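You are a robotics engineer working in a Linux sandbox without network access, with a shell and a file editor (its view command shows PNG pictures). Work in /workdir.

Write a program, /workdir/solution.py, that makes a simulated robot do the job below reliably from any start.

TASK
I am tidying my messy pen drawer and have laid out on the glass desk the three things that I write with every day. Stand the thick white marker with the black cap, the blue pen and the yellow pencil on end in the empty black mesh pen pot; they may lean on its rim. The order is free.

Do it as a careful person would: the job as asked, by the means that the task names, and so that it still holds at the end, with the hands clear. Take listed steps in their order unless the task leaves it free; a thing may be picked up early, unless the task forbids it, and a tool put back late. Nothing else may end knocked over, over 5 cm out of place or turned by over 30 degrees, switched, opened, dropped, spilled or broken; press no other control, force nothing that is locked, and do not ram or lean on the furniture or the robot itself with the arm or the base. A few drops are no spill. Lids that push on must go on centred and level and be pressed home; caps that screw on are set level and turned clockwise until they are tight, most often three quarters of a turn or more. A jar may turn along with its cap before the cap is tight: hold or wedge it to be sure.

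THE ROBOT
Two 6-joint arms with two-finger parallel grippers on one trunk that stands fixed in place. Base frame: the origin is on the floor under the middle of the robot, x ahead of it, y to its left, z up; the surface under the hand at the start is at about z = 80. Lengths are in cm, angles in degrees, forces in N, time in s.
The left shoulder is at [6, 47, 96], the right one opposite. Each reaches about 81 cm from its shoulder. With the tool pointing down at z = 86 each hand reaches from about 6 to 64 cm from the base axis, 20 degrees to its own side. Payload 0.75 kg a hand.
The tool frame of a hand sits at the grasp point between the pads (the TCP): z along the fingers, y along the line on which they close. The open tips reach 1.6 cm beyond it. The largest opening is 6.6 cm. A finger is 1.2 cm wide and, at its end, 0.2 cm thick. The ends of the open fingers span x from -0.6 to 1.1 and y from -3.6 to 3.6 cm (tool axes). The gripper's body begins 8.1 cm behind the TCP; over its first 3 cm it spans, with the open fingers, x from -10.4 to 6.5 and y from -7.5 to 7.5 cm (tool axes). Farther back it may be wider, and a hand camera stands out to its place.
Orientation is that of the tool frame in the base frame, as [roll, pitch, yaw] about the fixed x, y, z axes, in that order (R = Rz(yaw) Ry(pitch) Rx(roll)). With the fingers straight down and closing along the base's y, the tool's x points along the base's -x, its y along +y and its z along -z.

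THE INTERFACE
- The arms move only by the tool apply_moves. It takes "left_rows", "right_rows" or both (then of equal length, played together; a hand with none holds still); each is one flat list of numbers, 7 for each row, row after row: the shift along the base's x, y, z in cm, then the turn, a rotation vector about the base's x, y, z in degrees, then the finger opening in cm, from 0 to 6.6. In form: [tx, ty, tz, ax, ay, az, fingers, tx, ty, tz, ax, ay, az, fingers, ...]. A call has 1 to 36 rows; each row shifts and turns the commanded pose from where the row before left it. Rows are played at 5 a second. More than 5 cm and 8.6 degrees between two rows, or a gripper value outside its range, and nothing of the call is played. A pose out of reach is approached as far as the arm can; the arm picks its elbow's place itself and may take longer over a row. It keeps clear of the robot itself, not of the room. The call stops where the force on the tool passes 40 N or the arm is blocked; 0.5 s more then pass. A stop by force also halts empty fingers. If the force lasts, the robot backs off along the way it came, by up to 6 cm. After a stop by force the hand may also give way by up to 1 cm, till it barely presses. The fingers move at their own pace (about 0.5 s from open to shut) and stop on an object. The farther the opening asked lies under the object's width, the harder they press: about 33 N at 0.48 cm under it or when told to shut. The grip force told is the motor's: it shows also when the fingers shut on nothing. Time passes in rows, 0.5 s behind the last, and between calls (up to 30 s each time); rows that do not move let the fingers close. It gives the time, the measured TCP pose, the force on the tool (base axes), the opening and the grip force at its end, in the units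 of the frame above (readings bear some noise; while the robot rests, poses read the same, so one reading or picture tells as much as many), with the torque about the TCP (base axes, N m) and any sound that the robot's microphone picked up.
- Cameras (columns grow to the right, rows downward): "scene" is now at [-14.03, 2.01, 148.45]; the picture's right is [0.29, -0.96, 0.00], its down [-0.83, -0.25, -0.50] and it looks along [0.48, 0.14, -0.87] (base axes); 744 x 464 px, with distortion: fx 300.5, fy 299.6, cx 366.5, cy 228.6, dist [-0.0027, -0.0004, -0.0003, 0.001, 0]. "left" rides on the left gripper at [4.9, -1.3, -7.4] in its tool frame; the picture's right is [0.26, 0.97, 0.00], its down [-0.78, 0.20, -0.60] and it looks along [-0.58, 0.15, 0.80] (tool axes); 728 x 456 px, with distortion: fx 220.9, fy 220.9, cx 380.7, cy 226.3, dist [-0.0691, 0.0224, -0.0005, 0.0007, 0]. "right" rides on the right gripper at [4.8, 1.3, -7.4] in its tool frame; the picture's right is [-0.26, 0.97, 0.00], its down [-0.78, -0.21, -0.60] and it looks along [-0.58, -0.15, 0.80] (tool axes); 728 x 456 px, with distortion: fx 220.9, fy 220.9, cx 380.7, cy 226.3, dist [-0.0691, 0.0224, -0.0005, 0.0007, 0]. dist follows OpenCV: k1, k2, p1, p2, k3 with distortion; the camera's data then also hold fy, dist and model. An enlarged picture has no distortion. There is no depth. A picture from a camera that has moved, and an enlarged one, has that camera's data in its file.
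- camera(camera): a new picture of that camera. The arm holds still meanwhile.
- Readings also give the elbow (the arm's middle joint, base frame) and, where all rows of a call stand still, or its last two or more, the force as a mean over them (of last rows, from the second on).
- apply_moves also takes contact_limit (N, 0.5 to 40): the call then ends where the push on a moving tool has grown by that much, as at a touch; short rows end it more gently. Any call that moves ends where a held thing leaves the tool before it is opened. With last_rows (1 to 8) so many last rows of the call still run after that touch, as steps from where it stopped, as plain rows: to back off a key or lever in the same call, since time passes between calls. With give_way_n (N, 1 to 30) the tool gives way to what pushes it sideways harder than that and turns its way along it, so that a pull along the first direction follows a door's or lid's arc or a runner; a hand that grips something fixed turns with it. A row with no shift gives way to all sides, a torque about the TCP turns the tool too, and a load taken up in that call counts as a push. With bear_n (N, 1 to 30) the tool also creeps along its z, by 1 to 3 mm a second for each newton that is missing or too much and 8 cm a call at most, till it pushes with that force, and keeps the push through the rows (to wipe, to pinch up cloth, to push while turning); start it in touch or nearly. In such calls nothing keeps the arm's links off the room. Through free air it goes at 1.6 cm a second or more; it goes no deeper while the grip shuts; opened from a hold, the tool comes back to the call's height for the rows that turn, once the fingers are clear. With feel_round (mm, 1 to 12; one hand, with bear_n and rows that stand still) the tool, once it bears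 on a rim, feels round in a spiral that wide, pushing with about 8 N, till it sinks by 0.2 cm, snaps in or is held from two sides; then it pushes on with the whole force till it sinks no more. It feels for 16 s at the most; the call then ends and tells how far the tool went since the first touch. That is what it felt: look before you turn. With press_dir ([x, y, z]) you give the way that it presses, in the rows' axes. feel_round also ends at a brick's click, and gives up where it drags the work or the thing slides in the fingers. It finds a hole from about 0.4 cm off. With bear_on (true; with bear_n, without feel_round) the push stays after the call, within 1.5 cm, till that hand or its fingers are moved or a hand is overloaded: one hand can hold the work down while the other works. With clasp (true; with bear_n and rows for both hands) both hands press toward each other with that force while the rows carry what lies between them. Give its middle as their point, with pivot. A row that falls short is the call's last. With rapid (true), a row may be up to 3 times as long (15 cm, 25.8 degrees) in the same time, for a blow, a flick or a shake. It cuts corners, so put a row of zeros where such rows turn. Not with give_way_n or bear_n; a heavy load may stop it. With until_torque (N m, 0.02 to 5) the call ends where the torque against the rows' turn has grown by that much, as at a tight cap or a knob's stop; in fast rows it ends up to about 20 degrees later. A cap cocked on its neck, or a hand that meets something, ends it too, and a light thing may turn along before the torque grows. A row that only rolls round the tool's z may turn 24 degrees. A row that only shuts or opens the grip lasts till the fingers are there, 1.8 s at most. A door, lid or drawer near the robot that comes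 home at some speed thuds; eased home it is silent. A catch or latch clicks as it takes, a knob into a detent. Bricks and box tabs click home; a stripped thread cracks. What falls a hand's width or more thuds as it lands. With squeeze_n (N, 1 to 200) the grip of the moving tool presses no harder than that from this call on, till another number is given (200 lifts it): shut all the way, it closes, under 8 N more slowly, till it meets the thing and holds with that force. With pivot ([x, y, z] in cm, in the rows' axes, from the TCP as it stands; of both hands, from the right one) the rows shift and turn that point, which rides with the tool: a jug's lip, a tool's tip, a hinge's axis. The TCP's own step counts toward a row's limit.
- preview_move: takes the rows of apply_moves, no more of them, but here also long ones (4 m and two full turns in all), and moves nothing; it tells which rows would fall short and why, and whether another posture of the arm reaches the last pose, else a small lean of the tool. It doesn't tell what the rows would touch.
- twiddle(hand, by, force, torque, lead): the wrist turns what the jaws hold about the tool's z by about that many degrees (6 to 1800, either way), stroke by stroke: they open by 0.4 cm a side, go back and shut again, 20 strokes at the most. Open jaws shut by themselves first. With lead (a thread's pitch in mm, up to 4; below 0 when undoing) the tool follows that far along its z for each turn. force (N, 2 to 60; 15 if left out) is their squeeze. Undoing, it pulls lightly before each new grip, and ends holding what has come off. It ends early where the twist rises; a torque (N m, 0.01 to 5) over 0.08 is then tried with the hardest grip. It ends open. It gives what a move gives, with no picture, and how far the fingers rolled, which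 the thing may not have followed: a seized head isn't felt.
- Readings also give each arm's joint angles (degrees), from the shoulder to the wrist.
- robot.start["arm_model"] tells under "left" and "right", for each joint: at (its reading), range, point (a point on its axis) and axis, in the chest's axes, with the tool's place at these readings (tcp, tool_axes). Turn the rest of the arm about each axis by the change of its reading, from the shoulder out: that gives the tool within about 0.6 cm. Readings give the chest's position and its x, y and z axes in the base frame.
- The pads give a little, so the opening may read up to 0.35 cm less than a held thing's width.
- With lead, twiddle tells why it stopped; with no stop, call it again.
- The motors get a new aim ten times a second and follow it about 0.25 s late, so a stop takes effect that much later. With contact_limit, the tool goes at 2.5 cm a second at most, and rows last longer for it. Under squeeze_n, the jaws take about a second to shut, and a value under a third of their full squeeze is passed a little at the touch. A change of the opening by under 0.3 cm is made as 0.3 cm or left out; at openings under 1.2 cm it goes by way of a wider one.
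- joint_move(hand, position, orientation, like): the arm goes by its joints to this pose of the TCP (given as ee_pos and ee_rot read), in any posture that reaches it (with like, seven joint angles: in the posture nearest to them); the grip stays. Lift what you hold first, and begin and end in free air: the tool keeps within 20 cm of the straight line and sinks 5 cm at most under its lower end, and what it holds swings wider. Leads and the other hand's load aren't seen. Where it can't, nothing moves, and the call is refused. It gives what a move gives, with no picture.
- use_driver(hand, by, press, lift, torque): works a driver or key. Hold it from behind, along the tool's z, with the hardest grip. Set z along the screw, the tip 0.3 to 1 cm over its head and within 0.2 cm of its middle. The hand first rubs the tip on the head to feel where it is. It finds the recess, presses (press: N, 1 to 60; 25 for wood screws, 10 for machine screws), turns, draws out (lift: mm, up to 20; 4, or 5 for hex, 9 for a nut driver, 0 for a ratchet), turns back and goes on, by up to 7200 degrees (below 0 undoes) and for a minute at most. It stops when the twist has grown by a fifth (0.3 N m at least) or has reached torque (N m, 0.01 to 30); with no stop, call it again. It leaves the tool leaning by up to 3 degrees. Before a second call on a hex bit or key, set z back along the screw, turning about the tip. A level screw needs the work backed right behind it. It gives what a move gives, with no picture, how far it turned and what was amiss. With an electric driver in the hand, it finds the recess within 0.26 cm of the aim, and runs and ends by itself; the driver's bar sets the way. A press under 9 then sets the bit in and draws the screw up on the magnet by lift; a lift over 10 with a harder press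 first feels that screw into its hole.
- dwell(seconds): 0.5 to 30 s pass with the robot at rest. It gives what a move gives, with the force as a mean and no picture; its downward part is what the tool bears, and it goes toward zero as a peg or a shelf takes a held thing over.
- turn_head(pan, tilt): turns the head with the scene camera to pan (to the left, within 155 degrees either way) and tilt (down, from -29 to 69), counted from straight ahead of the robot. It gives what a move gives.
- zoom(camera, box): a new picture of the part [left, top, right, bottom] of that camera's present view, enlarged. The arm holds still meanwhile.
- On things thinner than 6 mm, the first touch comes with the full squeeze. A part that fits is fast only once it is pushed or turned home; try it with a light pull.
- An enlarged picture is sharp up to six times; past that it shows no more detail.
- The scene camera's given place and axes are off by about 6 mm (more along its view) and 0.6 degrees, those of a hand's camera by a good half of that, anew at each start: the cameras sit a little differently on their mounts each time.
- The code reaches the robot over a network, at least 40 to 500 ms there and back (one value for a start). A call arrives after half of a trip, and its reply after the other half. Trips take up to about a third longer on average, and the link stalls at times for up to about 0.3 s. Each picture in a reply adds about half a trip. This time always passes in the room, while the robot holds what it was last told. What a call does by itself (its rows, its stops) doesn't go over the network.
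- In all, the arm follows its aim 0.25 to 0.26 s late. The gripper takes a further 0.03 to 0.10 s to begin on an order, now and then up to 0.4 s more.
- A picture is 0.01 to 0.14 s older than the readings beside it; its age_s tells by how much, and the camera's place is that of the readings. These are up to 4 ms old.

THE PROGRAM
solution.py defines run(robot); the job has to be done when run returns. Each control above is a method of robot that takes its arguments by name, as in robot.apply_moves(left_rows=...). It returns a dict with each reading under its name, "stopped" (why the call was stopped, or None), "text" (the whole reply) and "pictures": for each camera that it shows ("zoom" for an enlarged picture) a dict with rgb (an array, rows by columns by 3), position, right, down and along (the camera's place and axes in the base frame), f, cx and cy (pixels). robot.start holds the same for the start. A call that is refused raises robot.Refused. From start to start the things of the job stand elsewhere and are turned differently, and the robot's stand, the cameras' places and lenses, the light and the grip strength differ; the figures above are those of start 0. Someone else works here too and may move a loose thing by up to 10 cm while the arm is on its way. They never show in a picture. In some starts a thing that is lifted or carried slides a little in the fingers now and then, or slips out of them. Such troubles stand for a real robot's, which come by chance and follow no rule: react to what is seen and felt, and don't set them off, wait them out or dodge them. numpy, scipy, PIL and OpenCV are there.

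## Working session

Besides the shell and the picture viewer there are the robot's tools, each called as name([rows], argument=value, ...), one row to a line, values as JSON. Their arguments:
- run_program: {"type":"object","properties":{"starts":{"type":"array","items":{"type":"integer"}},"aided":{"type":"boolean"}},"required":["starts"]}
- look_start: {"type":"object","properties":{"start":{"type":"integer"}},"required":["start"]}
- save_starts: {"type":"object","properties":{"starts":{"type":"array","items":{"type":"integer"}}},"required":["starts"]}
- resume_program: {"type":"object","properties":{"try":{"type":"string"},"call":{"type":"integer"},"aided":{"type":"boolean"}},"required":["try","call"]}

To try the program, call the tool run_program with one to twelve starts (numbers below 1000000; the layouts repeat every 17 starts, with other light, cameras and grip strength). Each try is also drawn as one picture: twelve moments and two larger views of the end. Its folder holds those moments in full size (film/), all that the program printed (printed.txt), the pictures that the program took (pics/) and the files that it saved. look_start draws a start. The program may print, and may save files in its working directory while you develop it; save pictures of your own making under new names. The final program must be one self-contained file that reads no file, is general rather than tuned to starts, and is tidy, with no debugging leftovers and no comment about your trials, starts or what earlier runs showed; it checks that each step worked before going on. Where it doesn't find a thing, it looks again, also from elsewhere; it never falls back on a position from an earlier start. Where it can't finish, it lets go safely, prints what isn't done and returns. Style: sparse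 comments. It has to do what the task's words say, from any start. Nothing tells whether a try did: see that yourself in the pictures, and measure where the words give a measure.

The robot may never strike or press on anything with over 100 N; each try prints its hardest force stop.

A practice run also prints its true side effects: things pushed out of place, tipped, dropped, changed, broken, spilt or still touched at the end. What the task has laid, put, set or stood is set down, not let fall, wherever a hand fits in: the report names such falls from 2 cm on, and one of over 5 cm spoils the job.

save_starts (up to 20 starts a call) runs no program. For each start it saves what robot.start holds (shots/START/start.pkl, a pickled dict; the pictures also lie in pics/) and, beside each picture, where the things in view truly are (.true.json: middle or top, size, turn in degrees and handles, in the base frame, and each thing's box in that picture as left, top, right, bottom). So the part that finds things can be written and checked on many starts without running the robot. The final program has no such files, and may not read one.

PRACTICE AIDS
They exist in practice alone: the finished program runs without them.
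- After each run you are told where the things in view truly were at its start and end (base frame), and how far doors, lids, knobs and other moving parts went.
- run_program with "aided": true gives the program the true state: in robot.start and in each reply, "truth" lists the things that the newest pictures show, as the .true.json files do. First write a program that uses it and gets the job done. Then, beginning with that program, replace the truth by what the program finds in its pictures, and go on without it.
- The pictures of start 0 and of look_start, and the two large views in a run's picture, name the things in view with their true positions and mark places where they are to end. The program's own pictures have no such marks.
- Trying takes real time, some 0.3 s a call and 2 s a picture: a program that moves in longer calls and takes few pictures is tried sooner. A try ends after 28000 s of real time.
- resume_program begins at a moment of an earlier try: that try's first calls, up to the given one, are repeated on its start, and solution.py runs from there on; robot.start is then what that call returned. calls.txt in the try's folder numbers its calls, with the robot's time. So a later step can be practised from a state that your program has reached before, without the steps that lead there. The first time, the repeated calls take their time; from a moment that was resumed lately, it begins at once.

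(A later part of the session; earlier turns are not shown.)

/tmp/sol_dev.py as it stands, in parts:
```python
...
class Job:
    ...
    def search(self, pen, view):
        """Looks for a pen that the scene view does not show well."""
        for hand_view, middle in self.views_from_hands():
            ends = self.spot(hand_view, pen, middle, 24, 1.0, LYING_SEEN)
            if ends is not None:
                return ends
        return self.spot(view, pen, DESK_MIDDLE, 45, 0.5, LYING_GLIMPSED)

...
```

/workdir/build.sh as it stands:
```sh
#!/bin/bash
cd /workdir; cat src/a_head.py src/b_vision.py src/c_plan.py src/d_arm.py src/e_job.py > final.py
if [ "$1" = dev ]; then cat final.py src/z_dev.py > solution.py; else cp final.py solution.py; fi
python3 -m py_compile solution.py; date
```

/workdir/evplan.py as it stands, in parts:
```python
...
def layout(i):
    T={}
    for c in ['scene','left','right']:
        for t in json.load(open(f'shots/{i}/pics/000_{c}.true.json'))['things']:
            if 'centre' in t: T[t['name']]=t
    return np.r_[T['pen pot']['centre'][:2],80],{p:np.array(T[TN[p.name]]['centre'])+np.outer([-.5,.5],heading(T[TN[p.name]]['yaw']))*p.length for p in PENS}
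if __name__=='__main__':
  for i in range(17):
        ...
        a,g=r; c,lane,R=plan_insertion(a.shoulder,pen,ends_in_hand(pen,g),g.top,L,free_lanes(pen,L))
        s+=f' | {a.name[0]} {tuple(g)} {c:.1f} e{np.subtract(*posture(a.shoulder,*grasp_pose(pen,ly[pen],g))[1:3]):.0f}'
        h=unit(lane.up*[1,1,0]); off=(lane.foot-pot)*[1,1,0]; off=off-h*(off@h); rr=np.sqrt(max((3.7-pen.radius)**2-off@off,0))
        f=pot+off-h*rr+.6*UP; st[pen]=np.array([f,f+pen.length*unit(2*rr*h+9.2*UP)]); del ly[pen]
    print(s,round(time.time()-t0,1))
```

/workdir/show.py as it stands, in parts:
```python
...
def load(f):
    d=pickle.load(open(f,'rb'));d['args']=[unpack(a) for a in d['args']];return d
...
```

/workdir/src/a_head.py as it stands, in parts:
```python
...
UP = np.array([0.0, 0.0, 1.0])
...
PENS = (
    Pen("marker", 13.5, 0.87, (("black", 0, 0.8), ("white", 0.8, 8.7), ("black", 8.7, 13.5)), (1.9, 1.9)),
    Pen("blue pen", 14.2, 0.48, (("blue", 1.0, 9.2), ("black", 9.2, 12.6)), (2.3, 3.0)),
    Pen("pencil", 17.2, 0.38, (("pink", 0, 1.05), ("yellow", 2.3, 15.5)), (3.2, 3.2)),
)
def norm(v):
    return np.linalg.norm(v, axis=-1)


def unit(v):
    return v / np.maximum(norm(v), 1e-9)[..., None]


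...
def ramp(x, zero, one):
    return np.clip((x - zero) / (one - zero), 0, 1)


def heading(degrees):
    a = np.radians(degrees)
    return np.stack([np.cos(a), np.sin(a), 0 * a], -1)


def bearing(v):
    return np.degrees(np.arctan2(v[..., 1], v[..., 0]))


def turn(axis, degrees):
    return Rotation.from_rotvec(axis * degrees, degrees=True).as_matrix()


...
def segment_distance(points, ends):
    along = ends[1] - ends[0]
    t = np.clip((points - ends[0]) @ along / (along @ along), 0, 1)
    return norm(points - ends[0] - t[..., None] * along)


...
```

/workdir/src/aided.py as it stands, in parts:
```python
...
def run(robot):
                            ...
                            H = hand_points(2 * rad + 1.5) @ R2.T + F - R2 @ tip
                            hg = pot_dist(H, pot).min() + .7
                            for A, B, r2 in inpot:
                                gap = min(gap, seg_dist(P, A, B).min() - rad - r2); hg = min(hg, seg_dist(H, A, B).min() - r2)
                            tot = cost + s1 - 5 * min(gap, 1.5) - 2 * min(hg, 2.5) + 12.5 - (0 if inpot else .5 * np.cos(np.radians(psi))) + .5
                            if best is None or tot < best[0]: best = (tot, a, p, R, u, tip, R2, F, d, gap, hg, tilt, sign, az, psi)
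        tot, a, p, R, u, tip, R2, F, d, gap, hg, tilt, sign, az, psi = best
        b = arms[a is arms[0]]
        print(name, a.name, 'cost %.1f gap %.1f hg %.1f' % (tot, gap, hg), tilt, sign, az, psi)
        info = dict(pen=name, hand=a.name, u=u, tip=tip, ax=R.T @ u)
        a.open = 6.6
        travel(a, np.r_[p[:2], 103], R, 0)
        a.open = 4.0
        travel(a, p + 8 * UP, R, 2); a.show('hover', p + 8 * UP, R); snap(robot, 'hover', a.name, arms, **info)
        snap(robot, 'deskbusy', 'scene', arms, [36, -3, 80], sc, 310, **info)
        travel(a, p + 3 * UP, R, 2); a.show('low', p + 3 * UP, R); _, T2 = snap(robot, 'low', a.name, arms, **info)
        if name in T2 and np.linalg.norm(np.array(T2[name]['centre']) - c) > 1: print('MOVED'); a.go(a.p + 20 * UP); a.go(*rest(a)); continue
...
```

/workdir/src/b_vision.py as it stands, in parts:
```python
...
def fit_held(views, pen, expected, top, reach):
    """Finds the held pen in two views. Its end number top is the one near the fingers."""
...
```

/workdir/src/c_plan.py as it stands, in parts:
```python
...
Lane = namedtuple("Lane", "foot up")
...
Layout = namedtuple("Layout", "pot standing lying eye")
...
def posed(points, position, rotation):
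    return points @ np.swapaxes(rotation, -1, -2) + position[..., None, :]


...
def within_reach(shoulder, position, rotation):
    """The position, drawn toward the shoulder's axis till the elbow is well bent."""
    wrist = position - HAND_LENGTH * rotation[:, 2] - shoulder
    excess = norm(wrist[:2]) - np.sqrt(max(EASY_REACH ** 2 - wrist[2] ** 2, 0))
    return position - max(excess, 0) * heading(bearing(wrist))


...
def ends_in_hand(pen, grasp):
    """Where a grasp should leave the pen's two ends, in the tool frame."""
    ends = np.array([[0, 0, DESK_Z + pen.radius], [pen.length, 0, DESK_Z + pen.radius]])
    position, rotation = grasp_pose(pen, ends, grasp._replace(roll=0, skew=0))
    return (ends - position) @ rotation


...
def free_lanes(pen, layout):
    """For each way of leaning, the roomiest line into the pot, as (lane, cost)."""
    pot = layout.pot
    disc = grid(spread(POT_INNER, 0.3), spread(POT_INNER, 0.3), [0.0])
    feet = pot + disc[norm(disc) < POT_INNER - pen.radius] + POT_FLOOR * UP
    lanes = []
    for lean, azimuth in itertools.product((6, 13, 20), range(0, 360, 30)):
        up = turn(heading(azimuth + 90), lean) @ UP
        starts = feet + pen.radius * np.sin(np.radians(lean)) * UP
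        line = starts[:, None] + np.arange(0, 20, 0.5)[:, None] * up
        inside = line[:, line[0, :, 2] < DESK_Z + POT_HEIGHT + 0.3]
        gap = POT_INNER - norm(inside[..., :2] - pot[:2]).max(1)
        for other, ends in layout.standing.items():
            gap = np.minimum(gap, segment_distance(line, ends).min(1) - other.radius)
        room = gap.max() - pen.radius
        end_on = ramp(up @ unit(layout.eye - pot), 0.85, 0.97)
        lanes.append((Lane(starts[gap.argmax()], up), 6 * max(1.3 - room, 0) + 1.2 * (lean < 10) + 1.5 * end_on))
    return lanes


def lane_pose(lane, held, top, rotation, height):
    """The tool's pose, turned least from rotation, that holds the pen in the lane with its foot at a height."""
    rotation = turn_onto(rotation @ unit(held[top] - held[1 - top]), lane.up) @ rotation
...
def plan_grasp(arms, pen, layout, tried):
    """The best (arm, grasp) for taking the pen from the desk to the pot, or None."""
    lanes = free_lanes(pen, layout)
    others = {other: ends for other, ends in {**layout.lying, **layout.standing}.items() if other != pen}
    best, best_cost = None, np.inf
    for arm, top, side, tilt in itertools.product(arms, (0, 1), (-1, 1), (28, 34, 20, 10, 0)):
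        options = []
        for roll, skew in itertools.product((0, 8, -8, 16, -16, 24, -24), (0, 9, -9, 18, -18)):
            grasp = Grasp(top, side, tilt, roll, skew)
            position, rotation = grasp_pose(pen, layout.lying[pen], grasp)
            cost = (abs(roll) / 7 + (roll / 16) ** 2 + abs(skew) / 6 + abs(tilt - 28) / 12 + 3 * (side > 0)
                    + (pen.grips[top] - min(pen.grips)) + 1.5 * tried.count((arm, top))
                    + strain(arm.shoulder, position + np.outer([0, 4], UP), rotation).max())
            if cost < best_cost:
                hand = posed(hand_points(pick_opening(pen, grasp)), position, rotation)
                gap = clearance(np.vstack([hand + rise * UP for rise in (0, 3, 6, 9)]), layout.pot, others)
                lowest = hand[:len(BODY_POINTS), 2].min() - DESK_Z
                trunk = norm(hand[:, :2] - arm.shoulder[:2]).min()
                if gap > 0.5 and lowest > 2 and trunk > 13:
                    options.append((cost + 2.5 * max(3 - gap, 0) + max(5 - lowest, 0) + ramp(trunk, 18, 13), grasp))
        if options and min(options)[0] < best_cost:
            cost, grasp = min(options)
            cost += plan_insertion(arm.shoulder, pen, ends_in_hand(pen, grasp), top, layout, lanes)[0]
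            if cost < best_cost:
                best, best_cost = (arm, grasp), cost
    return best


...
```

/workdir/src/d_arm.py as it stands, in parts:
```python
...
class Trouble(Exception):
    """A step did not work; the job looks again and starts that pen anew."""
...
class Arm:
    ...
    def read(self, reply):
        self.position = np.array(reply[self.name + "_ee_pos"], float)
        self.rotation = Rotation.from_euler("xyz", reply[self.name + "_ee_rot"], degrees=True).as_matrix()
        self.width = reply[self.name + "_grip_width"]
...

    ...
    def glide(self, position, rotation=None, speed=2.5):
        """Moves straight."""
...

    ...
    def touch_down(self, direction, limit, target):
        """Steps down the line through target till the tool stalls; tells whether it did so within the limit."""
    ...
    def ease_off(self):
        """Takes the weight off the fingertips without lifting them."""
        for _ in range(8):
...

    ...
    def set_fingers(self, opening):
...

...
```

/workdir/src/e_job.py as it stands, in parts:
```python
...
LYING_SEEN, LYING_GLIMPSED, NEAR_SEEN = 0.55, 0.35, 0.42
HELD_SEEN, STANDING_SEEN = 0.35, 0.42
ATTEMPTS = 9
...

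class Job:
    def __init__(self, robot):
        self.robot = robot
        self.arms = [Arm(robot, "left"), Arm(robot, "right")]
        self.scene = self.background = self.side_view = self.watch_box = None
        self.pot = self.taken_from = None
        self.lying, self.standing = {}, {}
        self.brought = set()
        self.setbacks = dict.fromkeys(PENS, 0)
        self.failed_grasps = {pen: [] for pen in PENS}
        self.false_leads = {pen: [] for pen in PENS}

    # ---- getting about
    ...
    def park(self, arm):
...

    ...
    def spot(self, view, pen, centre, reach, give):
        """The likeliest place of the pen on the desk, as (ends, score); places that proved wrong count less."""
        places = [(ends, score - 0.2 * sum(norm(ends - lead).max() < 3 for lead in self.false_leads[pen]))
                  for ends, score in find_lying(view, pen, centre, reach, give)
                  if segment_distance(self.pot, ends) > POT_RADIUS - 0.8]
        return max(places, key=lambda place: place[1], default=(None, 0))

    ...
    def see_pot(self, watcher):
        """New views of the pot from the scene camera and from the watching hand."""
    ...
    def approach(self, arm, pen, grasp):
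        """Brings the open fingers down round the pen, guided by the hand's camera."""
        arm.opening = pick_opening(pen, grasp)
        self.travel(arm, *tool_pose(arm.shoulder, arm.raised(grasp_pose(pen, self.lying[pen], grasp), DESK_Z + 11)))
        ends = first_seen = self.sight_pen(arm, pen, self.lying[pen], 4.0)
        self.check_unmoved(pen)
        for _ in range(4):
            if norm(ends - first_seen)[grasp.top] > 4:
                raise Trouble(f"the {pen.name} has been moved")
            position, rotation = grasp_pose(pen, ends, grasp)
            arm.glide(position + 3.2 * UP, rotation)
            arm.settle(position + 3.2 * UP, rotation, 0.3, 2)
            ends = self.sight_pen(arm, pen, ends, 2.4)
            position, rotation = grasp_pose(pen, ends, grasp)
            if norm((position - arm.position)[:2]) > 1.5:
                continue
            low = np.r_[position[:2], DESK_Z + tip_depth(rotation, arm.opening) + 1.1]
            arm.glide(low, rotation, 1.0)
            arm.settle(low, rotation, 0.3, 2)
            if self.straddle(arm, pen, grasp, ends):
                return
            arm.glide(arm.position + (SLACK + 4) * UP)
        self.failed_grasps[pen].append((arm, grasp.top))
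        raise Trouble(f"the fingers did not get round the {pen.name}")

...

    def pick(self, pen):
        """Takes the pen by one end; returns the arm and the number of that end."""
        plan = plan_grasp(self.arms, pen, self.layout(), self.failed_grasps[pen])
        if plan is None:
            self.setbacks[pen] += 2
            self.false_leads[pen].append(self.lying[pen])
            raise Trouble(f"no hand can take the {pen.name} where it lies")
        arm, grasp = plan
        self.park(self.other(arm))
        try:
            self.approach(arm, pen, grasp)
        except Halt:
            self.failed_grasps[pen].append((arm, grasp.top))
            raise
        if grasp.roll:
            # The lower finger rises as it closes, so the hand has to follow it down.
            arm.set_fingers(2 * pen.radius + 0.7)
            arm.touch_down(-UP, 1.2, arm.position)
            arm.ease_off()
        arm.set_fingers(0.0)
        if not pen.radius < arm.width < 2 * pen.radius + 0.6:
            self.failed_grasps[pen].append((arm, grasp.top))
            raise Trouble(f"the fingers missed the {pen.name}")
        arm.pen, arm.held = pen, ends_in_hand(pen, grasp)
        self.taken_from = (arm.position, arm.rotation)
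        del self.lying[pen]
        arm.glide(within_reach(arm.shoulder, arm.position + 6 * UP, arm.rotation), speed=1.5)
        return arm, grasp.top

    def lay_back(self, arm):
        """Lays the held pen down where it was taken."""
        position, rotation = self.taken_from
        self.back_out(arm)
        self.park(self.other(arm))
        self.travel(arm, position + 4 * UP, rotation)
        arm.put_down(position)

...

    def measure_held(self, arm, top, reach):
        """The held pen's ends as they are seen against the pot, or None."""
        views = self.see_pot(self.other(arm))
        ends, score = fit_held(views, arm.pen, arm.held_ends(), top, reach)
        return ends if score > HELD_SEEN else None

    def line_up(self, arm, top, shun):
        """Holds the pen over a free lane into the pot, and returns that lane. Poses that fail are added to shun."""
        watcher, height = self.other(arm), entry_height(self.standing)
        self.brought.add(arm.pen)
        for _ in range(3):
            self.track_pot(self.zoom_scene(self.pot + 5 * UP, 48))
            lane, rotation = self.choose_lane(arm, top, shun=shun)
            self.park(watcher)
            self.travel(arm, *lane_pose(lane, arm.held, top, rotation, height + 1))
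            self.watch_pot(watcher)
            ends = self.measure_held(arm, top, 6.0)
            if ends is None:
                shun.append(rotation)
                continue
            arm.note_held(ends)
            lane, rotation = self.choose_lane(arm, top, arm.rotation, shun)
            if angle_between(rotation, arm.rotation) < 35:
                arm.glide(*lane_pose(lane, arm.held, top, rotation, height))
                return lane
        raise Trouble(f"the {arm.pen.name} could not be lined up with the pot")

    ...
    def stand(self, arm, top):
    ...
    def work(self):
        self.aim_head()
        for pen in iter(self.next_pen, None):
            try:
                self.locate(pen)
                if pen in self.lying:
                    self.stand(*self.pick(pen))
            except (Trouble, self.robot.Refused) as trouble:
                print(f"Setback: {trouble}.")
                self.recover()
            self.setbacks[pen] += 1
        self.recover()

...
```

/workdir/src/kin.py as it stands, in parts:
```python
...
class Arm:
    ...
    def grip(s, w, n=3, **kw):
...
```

View /tmp/m.png

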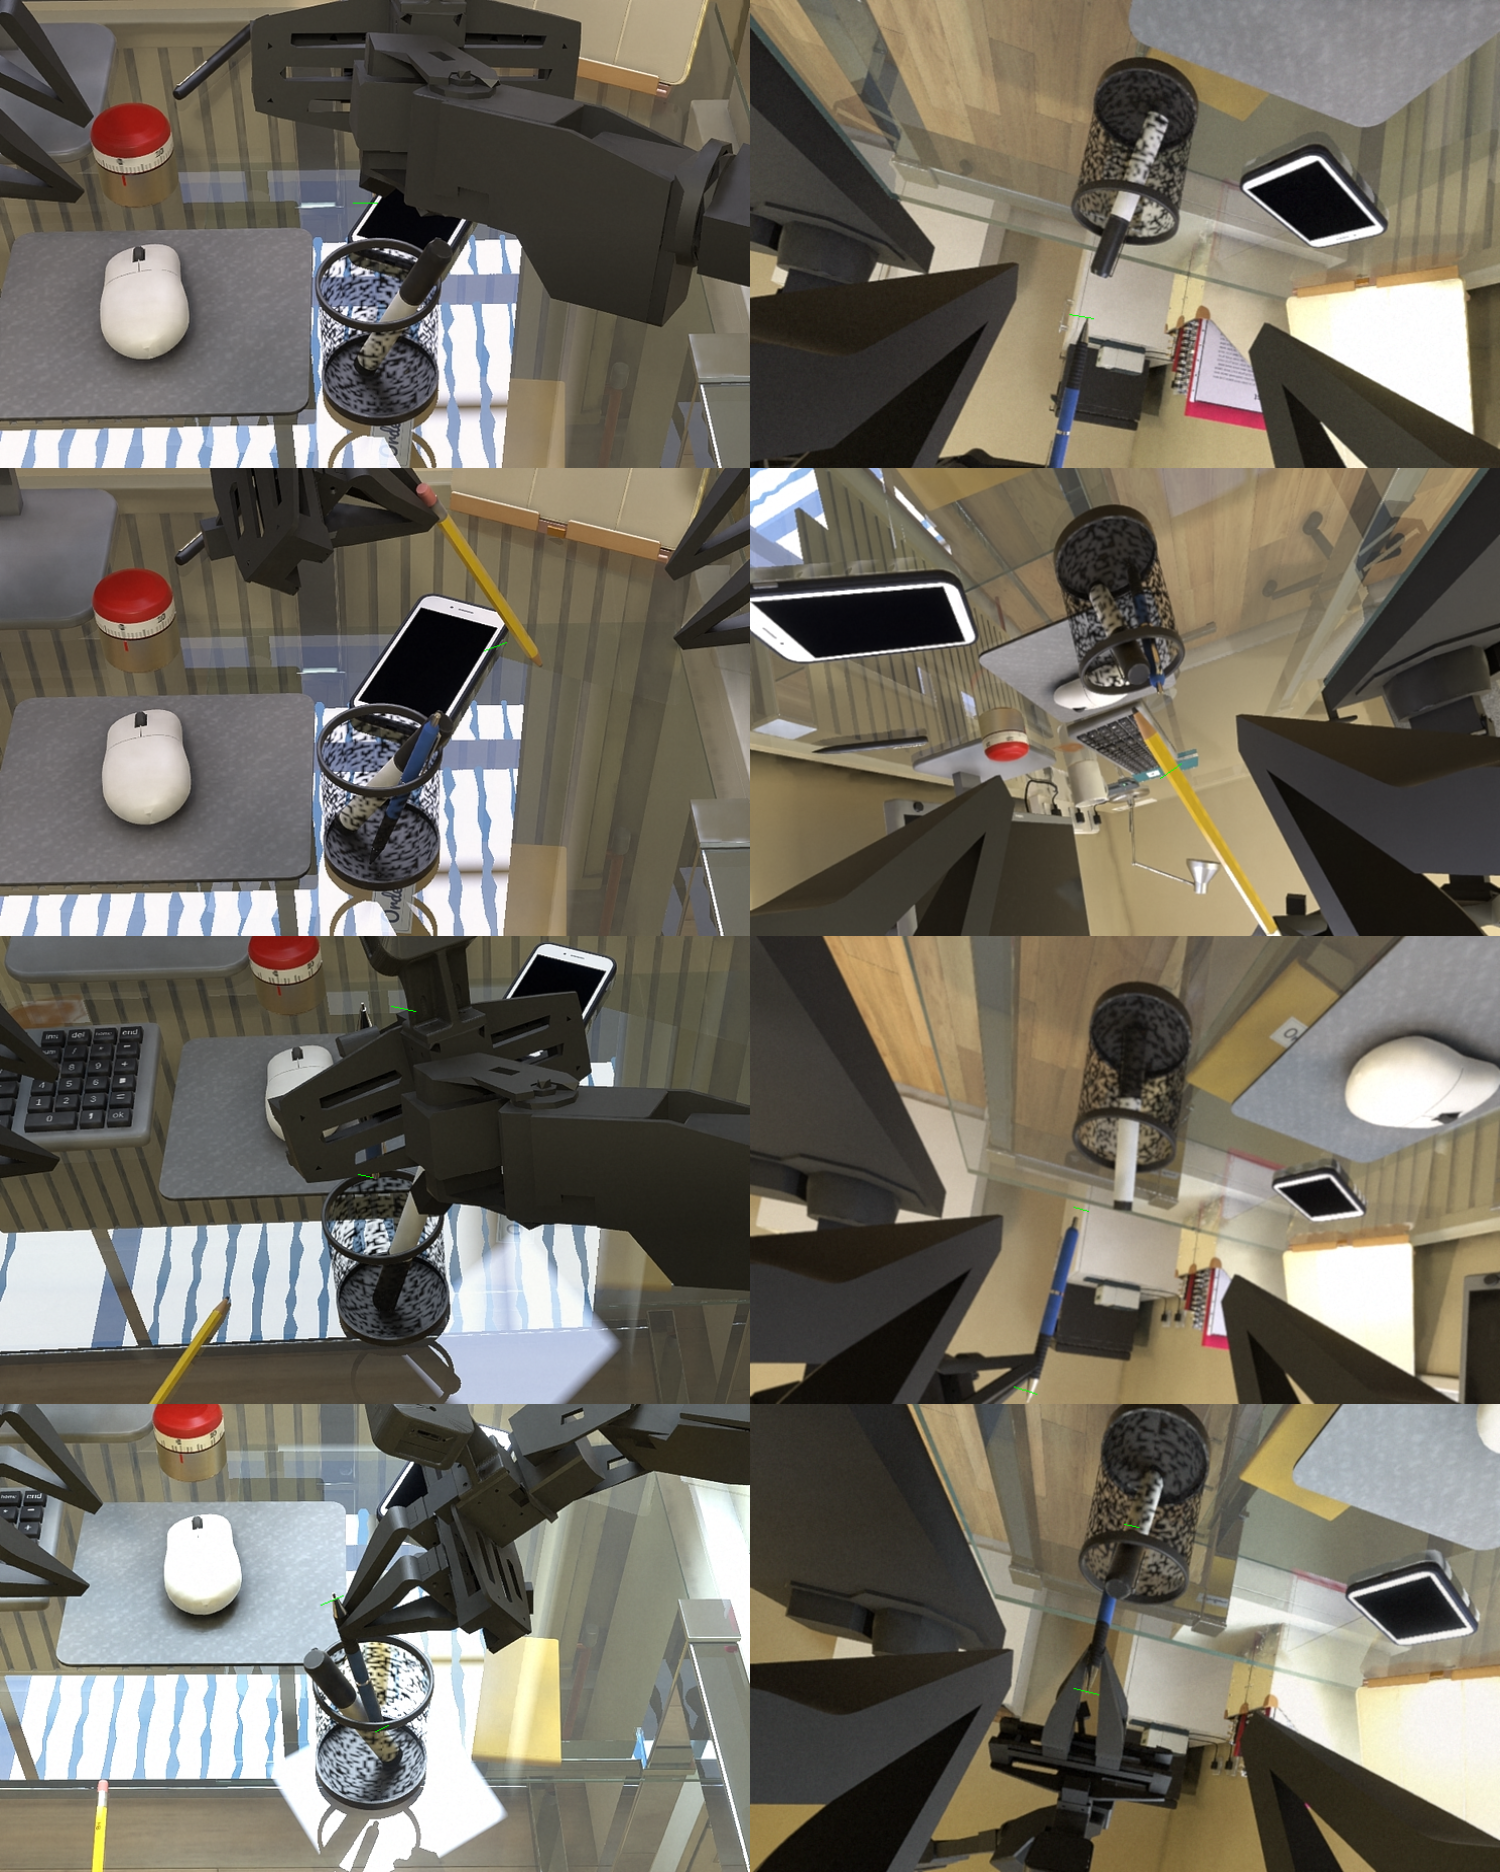

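```bash
cd /workdir && cat > lean.py <<'EOF'
import glob,re,pickle,numpy as np,sys
def vec(s): return np.array([float(x) for x in s.split()])
for run in sorted(sum([glob.glob(f'runs/{p}') for p in sys.argv[1:]],[]),key=lambda r:int(r.split('start')[1])):
    out=run[5:];up=None;done=set()
    for l in open(run+'/log.txt'):
        m=re.search(r'plan_insertion cost ([\d.]+) foot \[(.*?)\] up \[(.*?)\] z \[(.*?)\]',l)
        if m: c,foot,up,z=float(m[1]),vec(m[2]),vec(m[3]),vec(m[4])
        m=re.search(r'#(\d+) fit_standing (marker|blue pen|pencil)',l)
        if m and m[2] not in done and up is not None:
            done.add(m[2]); e=pickle.load(open(f'{run}/d{int(m[1]):03d}_fit_standing.pkl','rb'))['result'][0]; d=e[e[:,2].argmax()]-e[e[:,2].argmin()]
            az=lambda v:np.degrees(np.arctan2(v[1],v[0]))
            out+=' | %s c%.0f hand%4.0f lane%4.0f/%2.0f ->%4.0f/%2.0f'%(m[2][0],c,az(-z),az(up),np.degrees(np.arccos(min(1,up[2]/np.linalg.norm(up)))),az(d),np.degrees(np.arccos(d[2]/np.linalg.norm(d))))
    print(out)
EOF
python3 lean.py '013*'; python3 -c "
import cv2,glob,json
print(open('/workdir/runs/013_start14/calls.txt').read()[:300])"
```

```text
013_start1 | m c3 hand -95 lane-120/13 ->-125/23 | b c14 hand -83 lane-119/ 6 -> -80/18 | p c4 hand 107 lane-150/13 ->-144/31
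013_start3 | m c3 hand -96 lane  90/13 ->  72/18 | b c6 hand -82 lane -61/ 6 -> -74/22 | p c8 hand 101 lane-150/13 ->-141/36
013_start6 | m c3 hand -79 lane  60/13 ->  51/17 | b c3 hand -69 lane  60/13 ->  61/35 | p c5 hand -54 lane-120/13 -> -87/37
013_start7 | m c4 hand -82 lane 120/13 -> 105/24 | b c8 hand -79 lane  90/ 6 ->  89/32 | p c7 hand -71 lane -90/13 -> -84/33
013_start8 | m c3 hand -76 lane 120/13 ->  99/24 | b c6 hand -83 lane 119/ 6 -> 100/34 | p c4 hand -82 lane -60/13 -> -68/19
013_start9 | m c3 hand -83 lane  90/13 ->  67/25 | b c6 hand -81 lane  61/ 6 ->  80/38 | p c6 hand -65 lane -90/13 ->-101/31
013_start10 | m c3 hand -77 lane  90/13 ->  81/21 | b c8 hand -43 lane-119/ 6 -> -31/35 | p c5 hand -77 lane  60/13 ->  62/34
013_start11 | m c4 hand -80 lane 120/13 -> 119/20 | b c6 hand -71 lane -90/ 6 ->-139/31 | p c5 hand  96 lane -30/13 -> -51/34
013_start12 | m c3 hand -79 lane  90/13 ->  57/18 | b c5 hand -65 lane  60/13 ->  76/29 | p c7 hand  76 lane-120/13 -> -97/34
013_start13 | m c3 hand -77 lane 120/13 -> 102/24 | b c7 hand -79 lane  90/13 -> 167/36 | p c7 hand  94 lane -30/13 -> -21/29
013_start14 | m c3 hand -83 lane -60/13 -> -64/22 | b c14 hand -76 lane 180/13 -> 176/32 | p c6 hand  61 lane 180/13 ->-160/31
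013_start15 | m c3 hand -76 lane  90/13 ->  84/21 | b c4 hand -38 lane -61/ 6 -> -35/28 | p c6 hand  81 lane-120/13 ->-105/35
1 1.2 s turn_head
2 1.3 s camera
3 4.6 s apply_moves
4 7.7 s apply_moves
5 7.8 s zoom
6 22.2 s apply_moves
7 22.3 s camera
8 23.1 s zoom
9 25.3 s apply_moves
10 25.4 s camera
11 28.6 s apply_moves
12 31.9 s apply_moves
13 32.1 s zoom
14 46.1 s apply_moves
15 46.3 s camera
16 47.1 s zoom
17 49.2 s ap
```

```bash
cd /workdir && cat > sub.py <<'EOF'
def sub(path, old, new):
    s=open(path).read()
    assert s.count(old)==1, (path, s.count(old), old[:60])
    open(path,'w').write(s.replace(old,new))
def between(path, a, b, new):
    s=open(path).read(); i=s.index(a); j=s.index(b,i) if b else len(s)
    open(path,'w').write(s[:i]+new+s[j:])
A,B,P,D,E,Z=('src/'+n+'.py' for n in ('a_head','b_vision','c_plan','d_arm','e_job','z_dev'))
EOF
python3 - <<'EOF'
from sub import *
sub(P,'''        end_on = ramp(up @ unit(layout.eye - pot), 0.85, 0.97)
        lanes.append((Lane(starts[gap.argmax()], up), 6 * max(1.3 - room, 0) + 1.2 * (lean < 10) + 1.5 * end_on))
''','''        end_on = ramp(up @ unit(layout.eye - pot), 0.85, 0.97)
        # The pen stays leaning this way, which hinders a hand that brings a short pen from that side.
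        in_way = sum(ramp(other.length, 19, 13) * ramp(heading(azimuth)[1] * np.sign(ends[:, 1].mean()), -0.1, 0.6)
                     for other, ends in layout.lying.items() if other is not pen)
        cost = 6 * max(1.3 - room, 0) + 1.2 * (lean < 10) + 1.5 * end_on + 3 * in_way
        lanes.append((Lane(starts[gap.argmax()], up), cost))
''')
sub(P,"1.5 * tried.count((arm, top))","2.5 * tried.count((arm, top))")
between(E,'    def measure_held(','    def line_up(','''    def measure_held(self, arm, top, reach):
        """The held pen's ends as they are seen against the pot, or None. It may have swivelled between the pads."""
        views, fits = self.see_pot(self.other(arm)), []
        for swivel in (0, -25, 25, -50, 50):
            expected = posed(arm.held, arm.position, arm.rotation @ turn(np.array([0, 1.0, 0]), swivel))
            fits.append(fit_held(views, arm.pen, expected, top, reach))
            if fits[-1][1] > HELD_CLEAR:
                break
        ends, score = max(fits, key=lambda fit: fit[1])
        return ends if score > HELD_SEEN else None

''')
sub(E,'HELD_SEEN, STANDING_SEEN = 0.35, 0.42','HELD_CLEAR, HELD_SEEN, STANDING_SEEN = 0.5, 0.35, 0.42')
sub(E,'''        self.failed_grasps = {pen: [] for pen in PENS}
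        self.false_leads = {pen: [] for pen in PENS}
''','''        self.failed_grasps = {pen: [] for pen in PENS}  # (ends, arm, top)
        self.false_leads = {pen: [] for pen in PENS}
''')
sub(E,'''        places = [(ends, score - 0.2 * sum(norm(ends - lead).max() < 3 for lead in self.false_leads[pen]))
''','''        places = [(ends, score - 0.15 * min(sum(same_place(ends, lead) for lead in self.false_leads[pen]), 2))
''')
sub(E,'''class Job:
''','''def same_place(ends, other):
    return norm(ends - other).max() < 3


class Job:
''')
sub(E,'''        self.failed_grasps[pen].append((arm, grasp.top))
        raise Trouble(f"the fingers did not get round''','''        raise Trouble(f"the fingers did not get round''')
between(E,'    def pick(self','    def lay_back(','''    def grip(self, arm, pen, grasp):
        if grasp.roll:
            # The lower finger rises as it closes, so the hand has to follow it down.
            arm.set_fingers(2 * pen.radius + 0.7)
            arm.touch_down(-UP, 1.2, arm.position)
            arm.ease_off()
        arm.set_fingers(0.0)
        if not pen.radius < arm.width < 2 * pen.radius + 0.6:
            raise Trouble(f"the fingers missed the {pen.name}")
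        arm.pen, arm.held = pen, ends_in_hand(pen, grasp)
        self.taken_from = (arm.position, arm.rotation)
        del self.lying[pen]
        arm.glide(within_reach(arm.shoulder, arm.position + 6 * UP, arm.rotation), speed=1.5)

    def move_to_pot(self, pen):
        """Takes the pen by one end and stands it in the pot. A grasp that failed there before is less favoured."""
        ends = self.lying[pen]
        tried = [(arm, top) for place, arm, top in self.failed_grasps[pen] if same_place(place, ends)]
        plan = plan_grasp(self.arms, pen, self.layout(), tried)
        if plan is None:
            self.setbacks[pen] += 2
            self.false_leads[pen].append(ends)
            raise Trouble(f"no hand can take the {pen.name} where it lies")
        arm, grasp = plan
        self.failed_grasps[pen].append((ends, arm, grasp.top))
        self.park(self.other(arm))
        self.approach(arm, pen, grasp)
        self.grip(arm, pen, grasp)
        self.stand(arm, grasp.top)

''')
sub(E,"self.stand(*self.pick(pen))","self.move_to_pot(pen)")
s=open(E).read().replace('failed_grasps','tried_grasps').replace("A grasp that failed there before","A grasp already tried there");open(E,'w').write(s)
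sub('evplan.py',"{c:.1f} e","{c:.1f} {bearing(lane.up):.0f} e")
sub('evplan.py',"f=pot+off-h*rr+.6*UP; st[pen]=np.array([f,f+pen.length*unit(2*rr*h+9.2*UP)])","f=pot+off-h*rr*(.4 if pen is PENS[0] else 1)+.6*UP; st[pen]=np.array([f,f+pen.length*unit((1.4 if pen is PENS[0] else 2)*rr*h+9.2*UP)])")
EOF
./build.sh dev && time python3 evplan.py
```

```text
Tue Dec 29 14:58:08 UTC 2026
 0 | l (1, -1, 28, 0, 0) 3.7 -0 e67 | l (0, -1, 28, 8, 0) 5.6 -150 e45 | l (1, -1, 28, 0, 0) 4.8 90 e99 4.3
 1 | r (0, -1, 28, 0, 0) 4.2 180 e92 | r (0, -1, 20, 0, 0) 6.7 180 e102 | r (0, -1, 28, 0, 0) 4.6 -60 e79 4.0
 2 | r (1, -1, 28, 0, 0) 4.7 180 e99 | r (0, -1, 28, 0, 0) 6.4 180 e91 | l (1, -1, 0, 0, 0) 3.9 -30 e127 3.8
 3 | r (1, -1, 28, 0, 0) 3.7 90 e108 | r (1, -1, 28, 0, -9) 6.9 -60 e73 | l (0, -1, 28, 0, 0) 8.6 180 e56 4.3
 4 | r (1, -1, 28, 0, 0) 3.5 90 e55 | r (0, -1, 28, -16, -18) 5.3 -60 e47 | l (0, -1, 20, 0, 0) 7.8 -120 e51 5.1
 5 | r (0, -1, 28, 0, 0) 3.5 90 e94 | r (1, -1, 28, 0, 0) 6.8 -60 e90 | r (1, -1, 28, 0, -9) 4.5 120 e48 4.8
 6 | r (1, -1, 28, 0, 0) 3.5 90 e53 | r (0, -1, 10, -16, 0) 6.4 -120 e46 | r (0, -1, 28, 0, 0) 4.6 90 e80 5.0
 7 | r (1, -1, 28, 0, 0) 3.8 120 e103 | r (0, -1, 0, -8, 0) 7.1 120 e50 | r (0, -1, 28, 0, 0) 4.0 -90 e62 4.5
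 8 | r (0, -1, 28, 0, 0) 3.7 120 e116 | r (1, -1, 28, 0, -9) 6.8 -60 e86 | l (1, -1, 20, 0, -9) 7.4 120 e95 4.2
 9 | r (0, -1, 28, 0, 0) 3.5 90 e115 | r (1, -1, 20, 0, 0) 7.5 -150 e102 | r (1, 1, 28, 0, 0) 4.4 -60 e56 5.6
10 | r (0, -1, 28, -8, 0) 3.0 90 e89 | r (0, -1, 0, 0, 0) 7.6 90 e43 | r (0, -1, 0, 0, 0) 4.1 90 e45 5.1
11 | r (0, -1, 28, 0, 0) 3.9 -0 e71 | r (0, -1, 20, 0, 0) 6.4 -0 e74 | l (0, -1, 10, 0, 0) 4.5 -150 e109 4.2
12 | r (0, -1, 28, 0, 0) 3.6 90 e118 | r (0, 1, 20, 0, 0) 5.6 -120 e96 | l (0, -1, 28, 0, 0) 5.1 -120 e77 4.3
13 | r (1, -1, 28, 0, 0) 3.7 120 e96 | r (1, -1, 28, 0, 0) 6.8 -30 e96 | l (0, -1, 28, 0, 0) 5.7 -60 e77 4.4
14 | r (0, -1, 20, 0, 0) 4.2 -0 e73 | r (1, -1, 28, -8, 0) 7.3 -150 e44 | l (0, -1, 10, 0, 0) 5.2 90 e118 4.0
15 | r (1, -1, 28, 0, 0) 3.6 90 e70 | r (0, -1, 28, 0, 0) 5.2 -60 e108 | l (0, -1, 28, 0, 0) 5.2 -120 e112 4.5
16 | r (1, -1, 28, 0, 0) 3.6 90 e106 | r (0, -1, 28, 0, 0) 5.3 -60 e95 | l (1, -1, 28, 0, 0) 7.6 -120 e76 5.1
real	1m18.026s
user	1m15.940s
sys	0m0.129s
```

```bash
cd /workdir && cat > evrand.py <<'EOF'
import sys
src=open('evplan.py').read().split("if __name__")[0]; exec(src)
rng=np.random.default_rng(int(sys.argv[1])); n=bad=0
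for i in range(17):
    pot,ly=layout(i); st={}
    for pen in PENS:
        for k in range(2):
            while True:
                sh=heading(rng.uniform(0,360))*rng.uniform(4,10); e=ly[pen]; e=(e-e.mean(0))@turn(UP,rng.uniform(-40,40)).T+e.mean(0)+sh
                if segment_distance(pot,e)>4.3+pen.radius and e[:,0].min()>17 and all(segment_distance(np.linspace(*e,20),o).min()>1.5 for p,o in ly.items() if p!=pen): break
            L=Layout(pot,st,{**ly,pen:e},eye); r=plan_grasp(arms,pen,L,[]); n+=1
            if r is None: bad+=1; print(i,pen.name,e[:,:2].round(0).tolist(),'pot',pot[:2],'gap %.1f'%(segment_distance(pot,e)-4))
        h=heading({0:90,1:-60,2:180}[PENS.index(pen)]); rr=3.7-pen.radius
        f=pot-h*rr*.6+.6*UP; st[pen]=np.array([f,f+pen.length*unit(1.6*rr*h+9.2*UP)]); del ly[pen]
print(n,bad)
EOF
(python3 evrand.py 1 > /tmp/r1 &  python3 evrand.py 2 > /tmp/r2; wait); cat /tmp/r1 /tmp/r2
```

```text
102 0
4 blue pen [[74.0, -19.0], [65.0, -8.0]] pot [37.5 -6. ] gap 23.7
102 1
```

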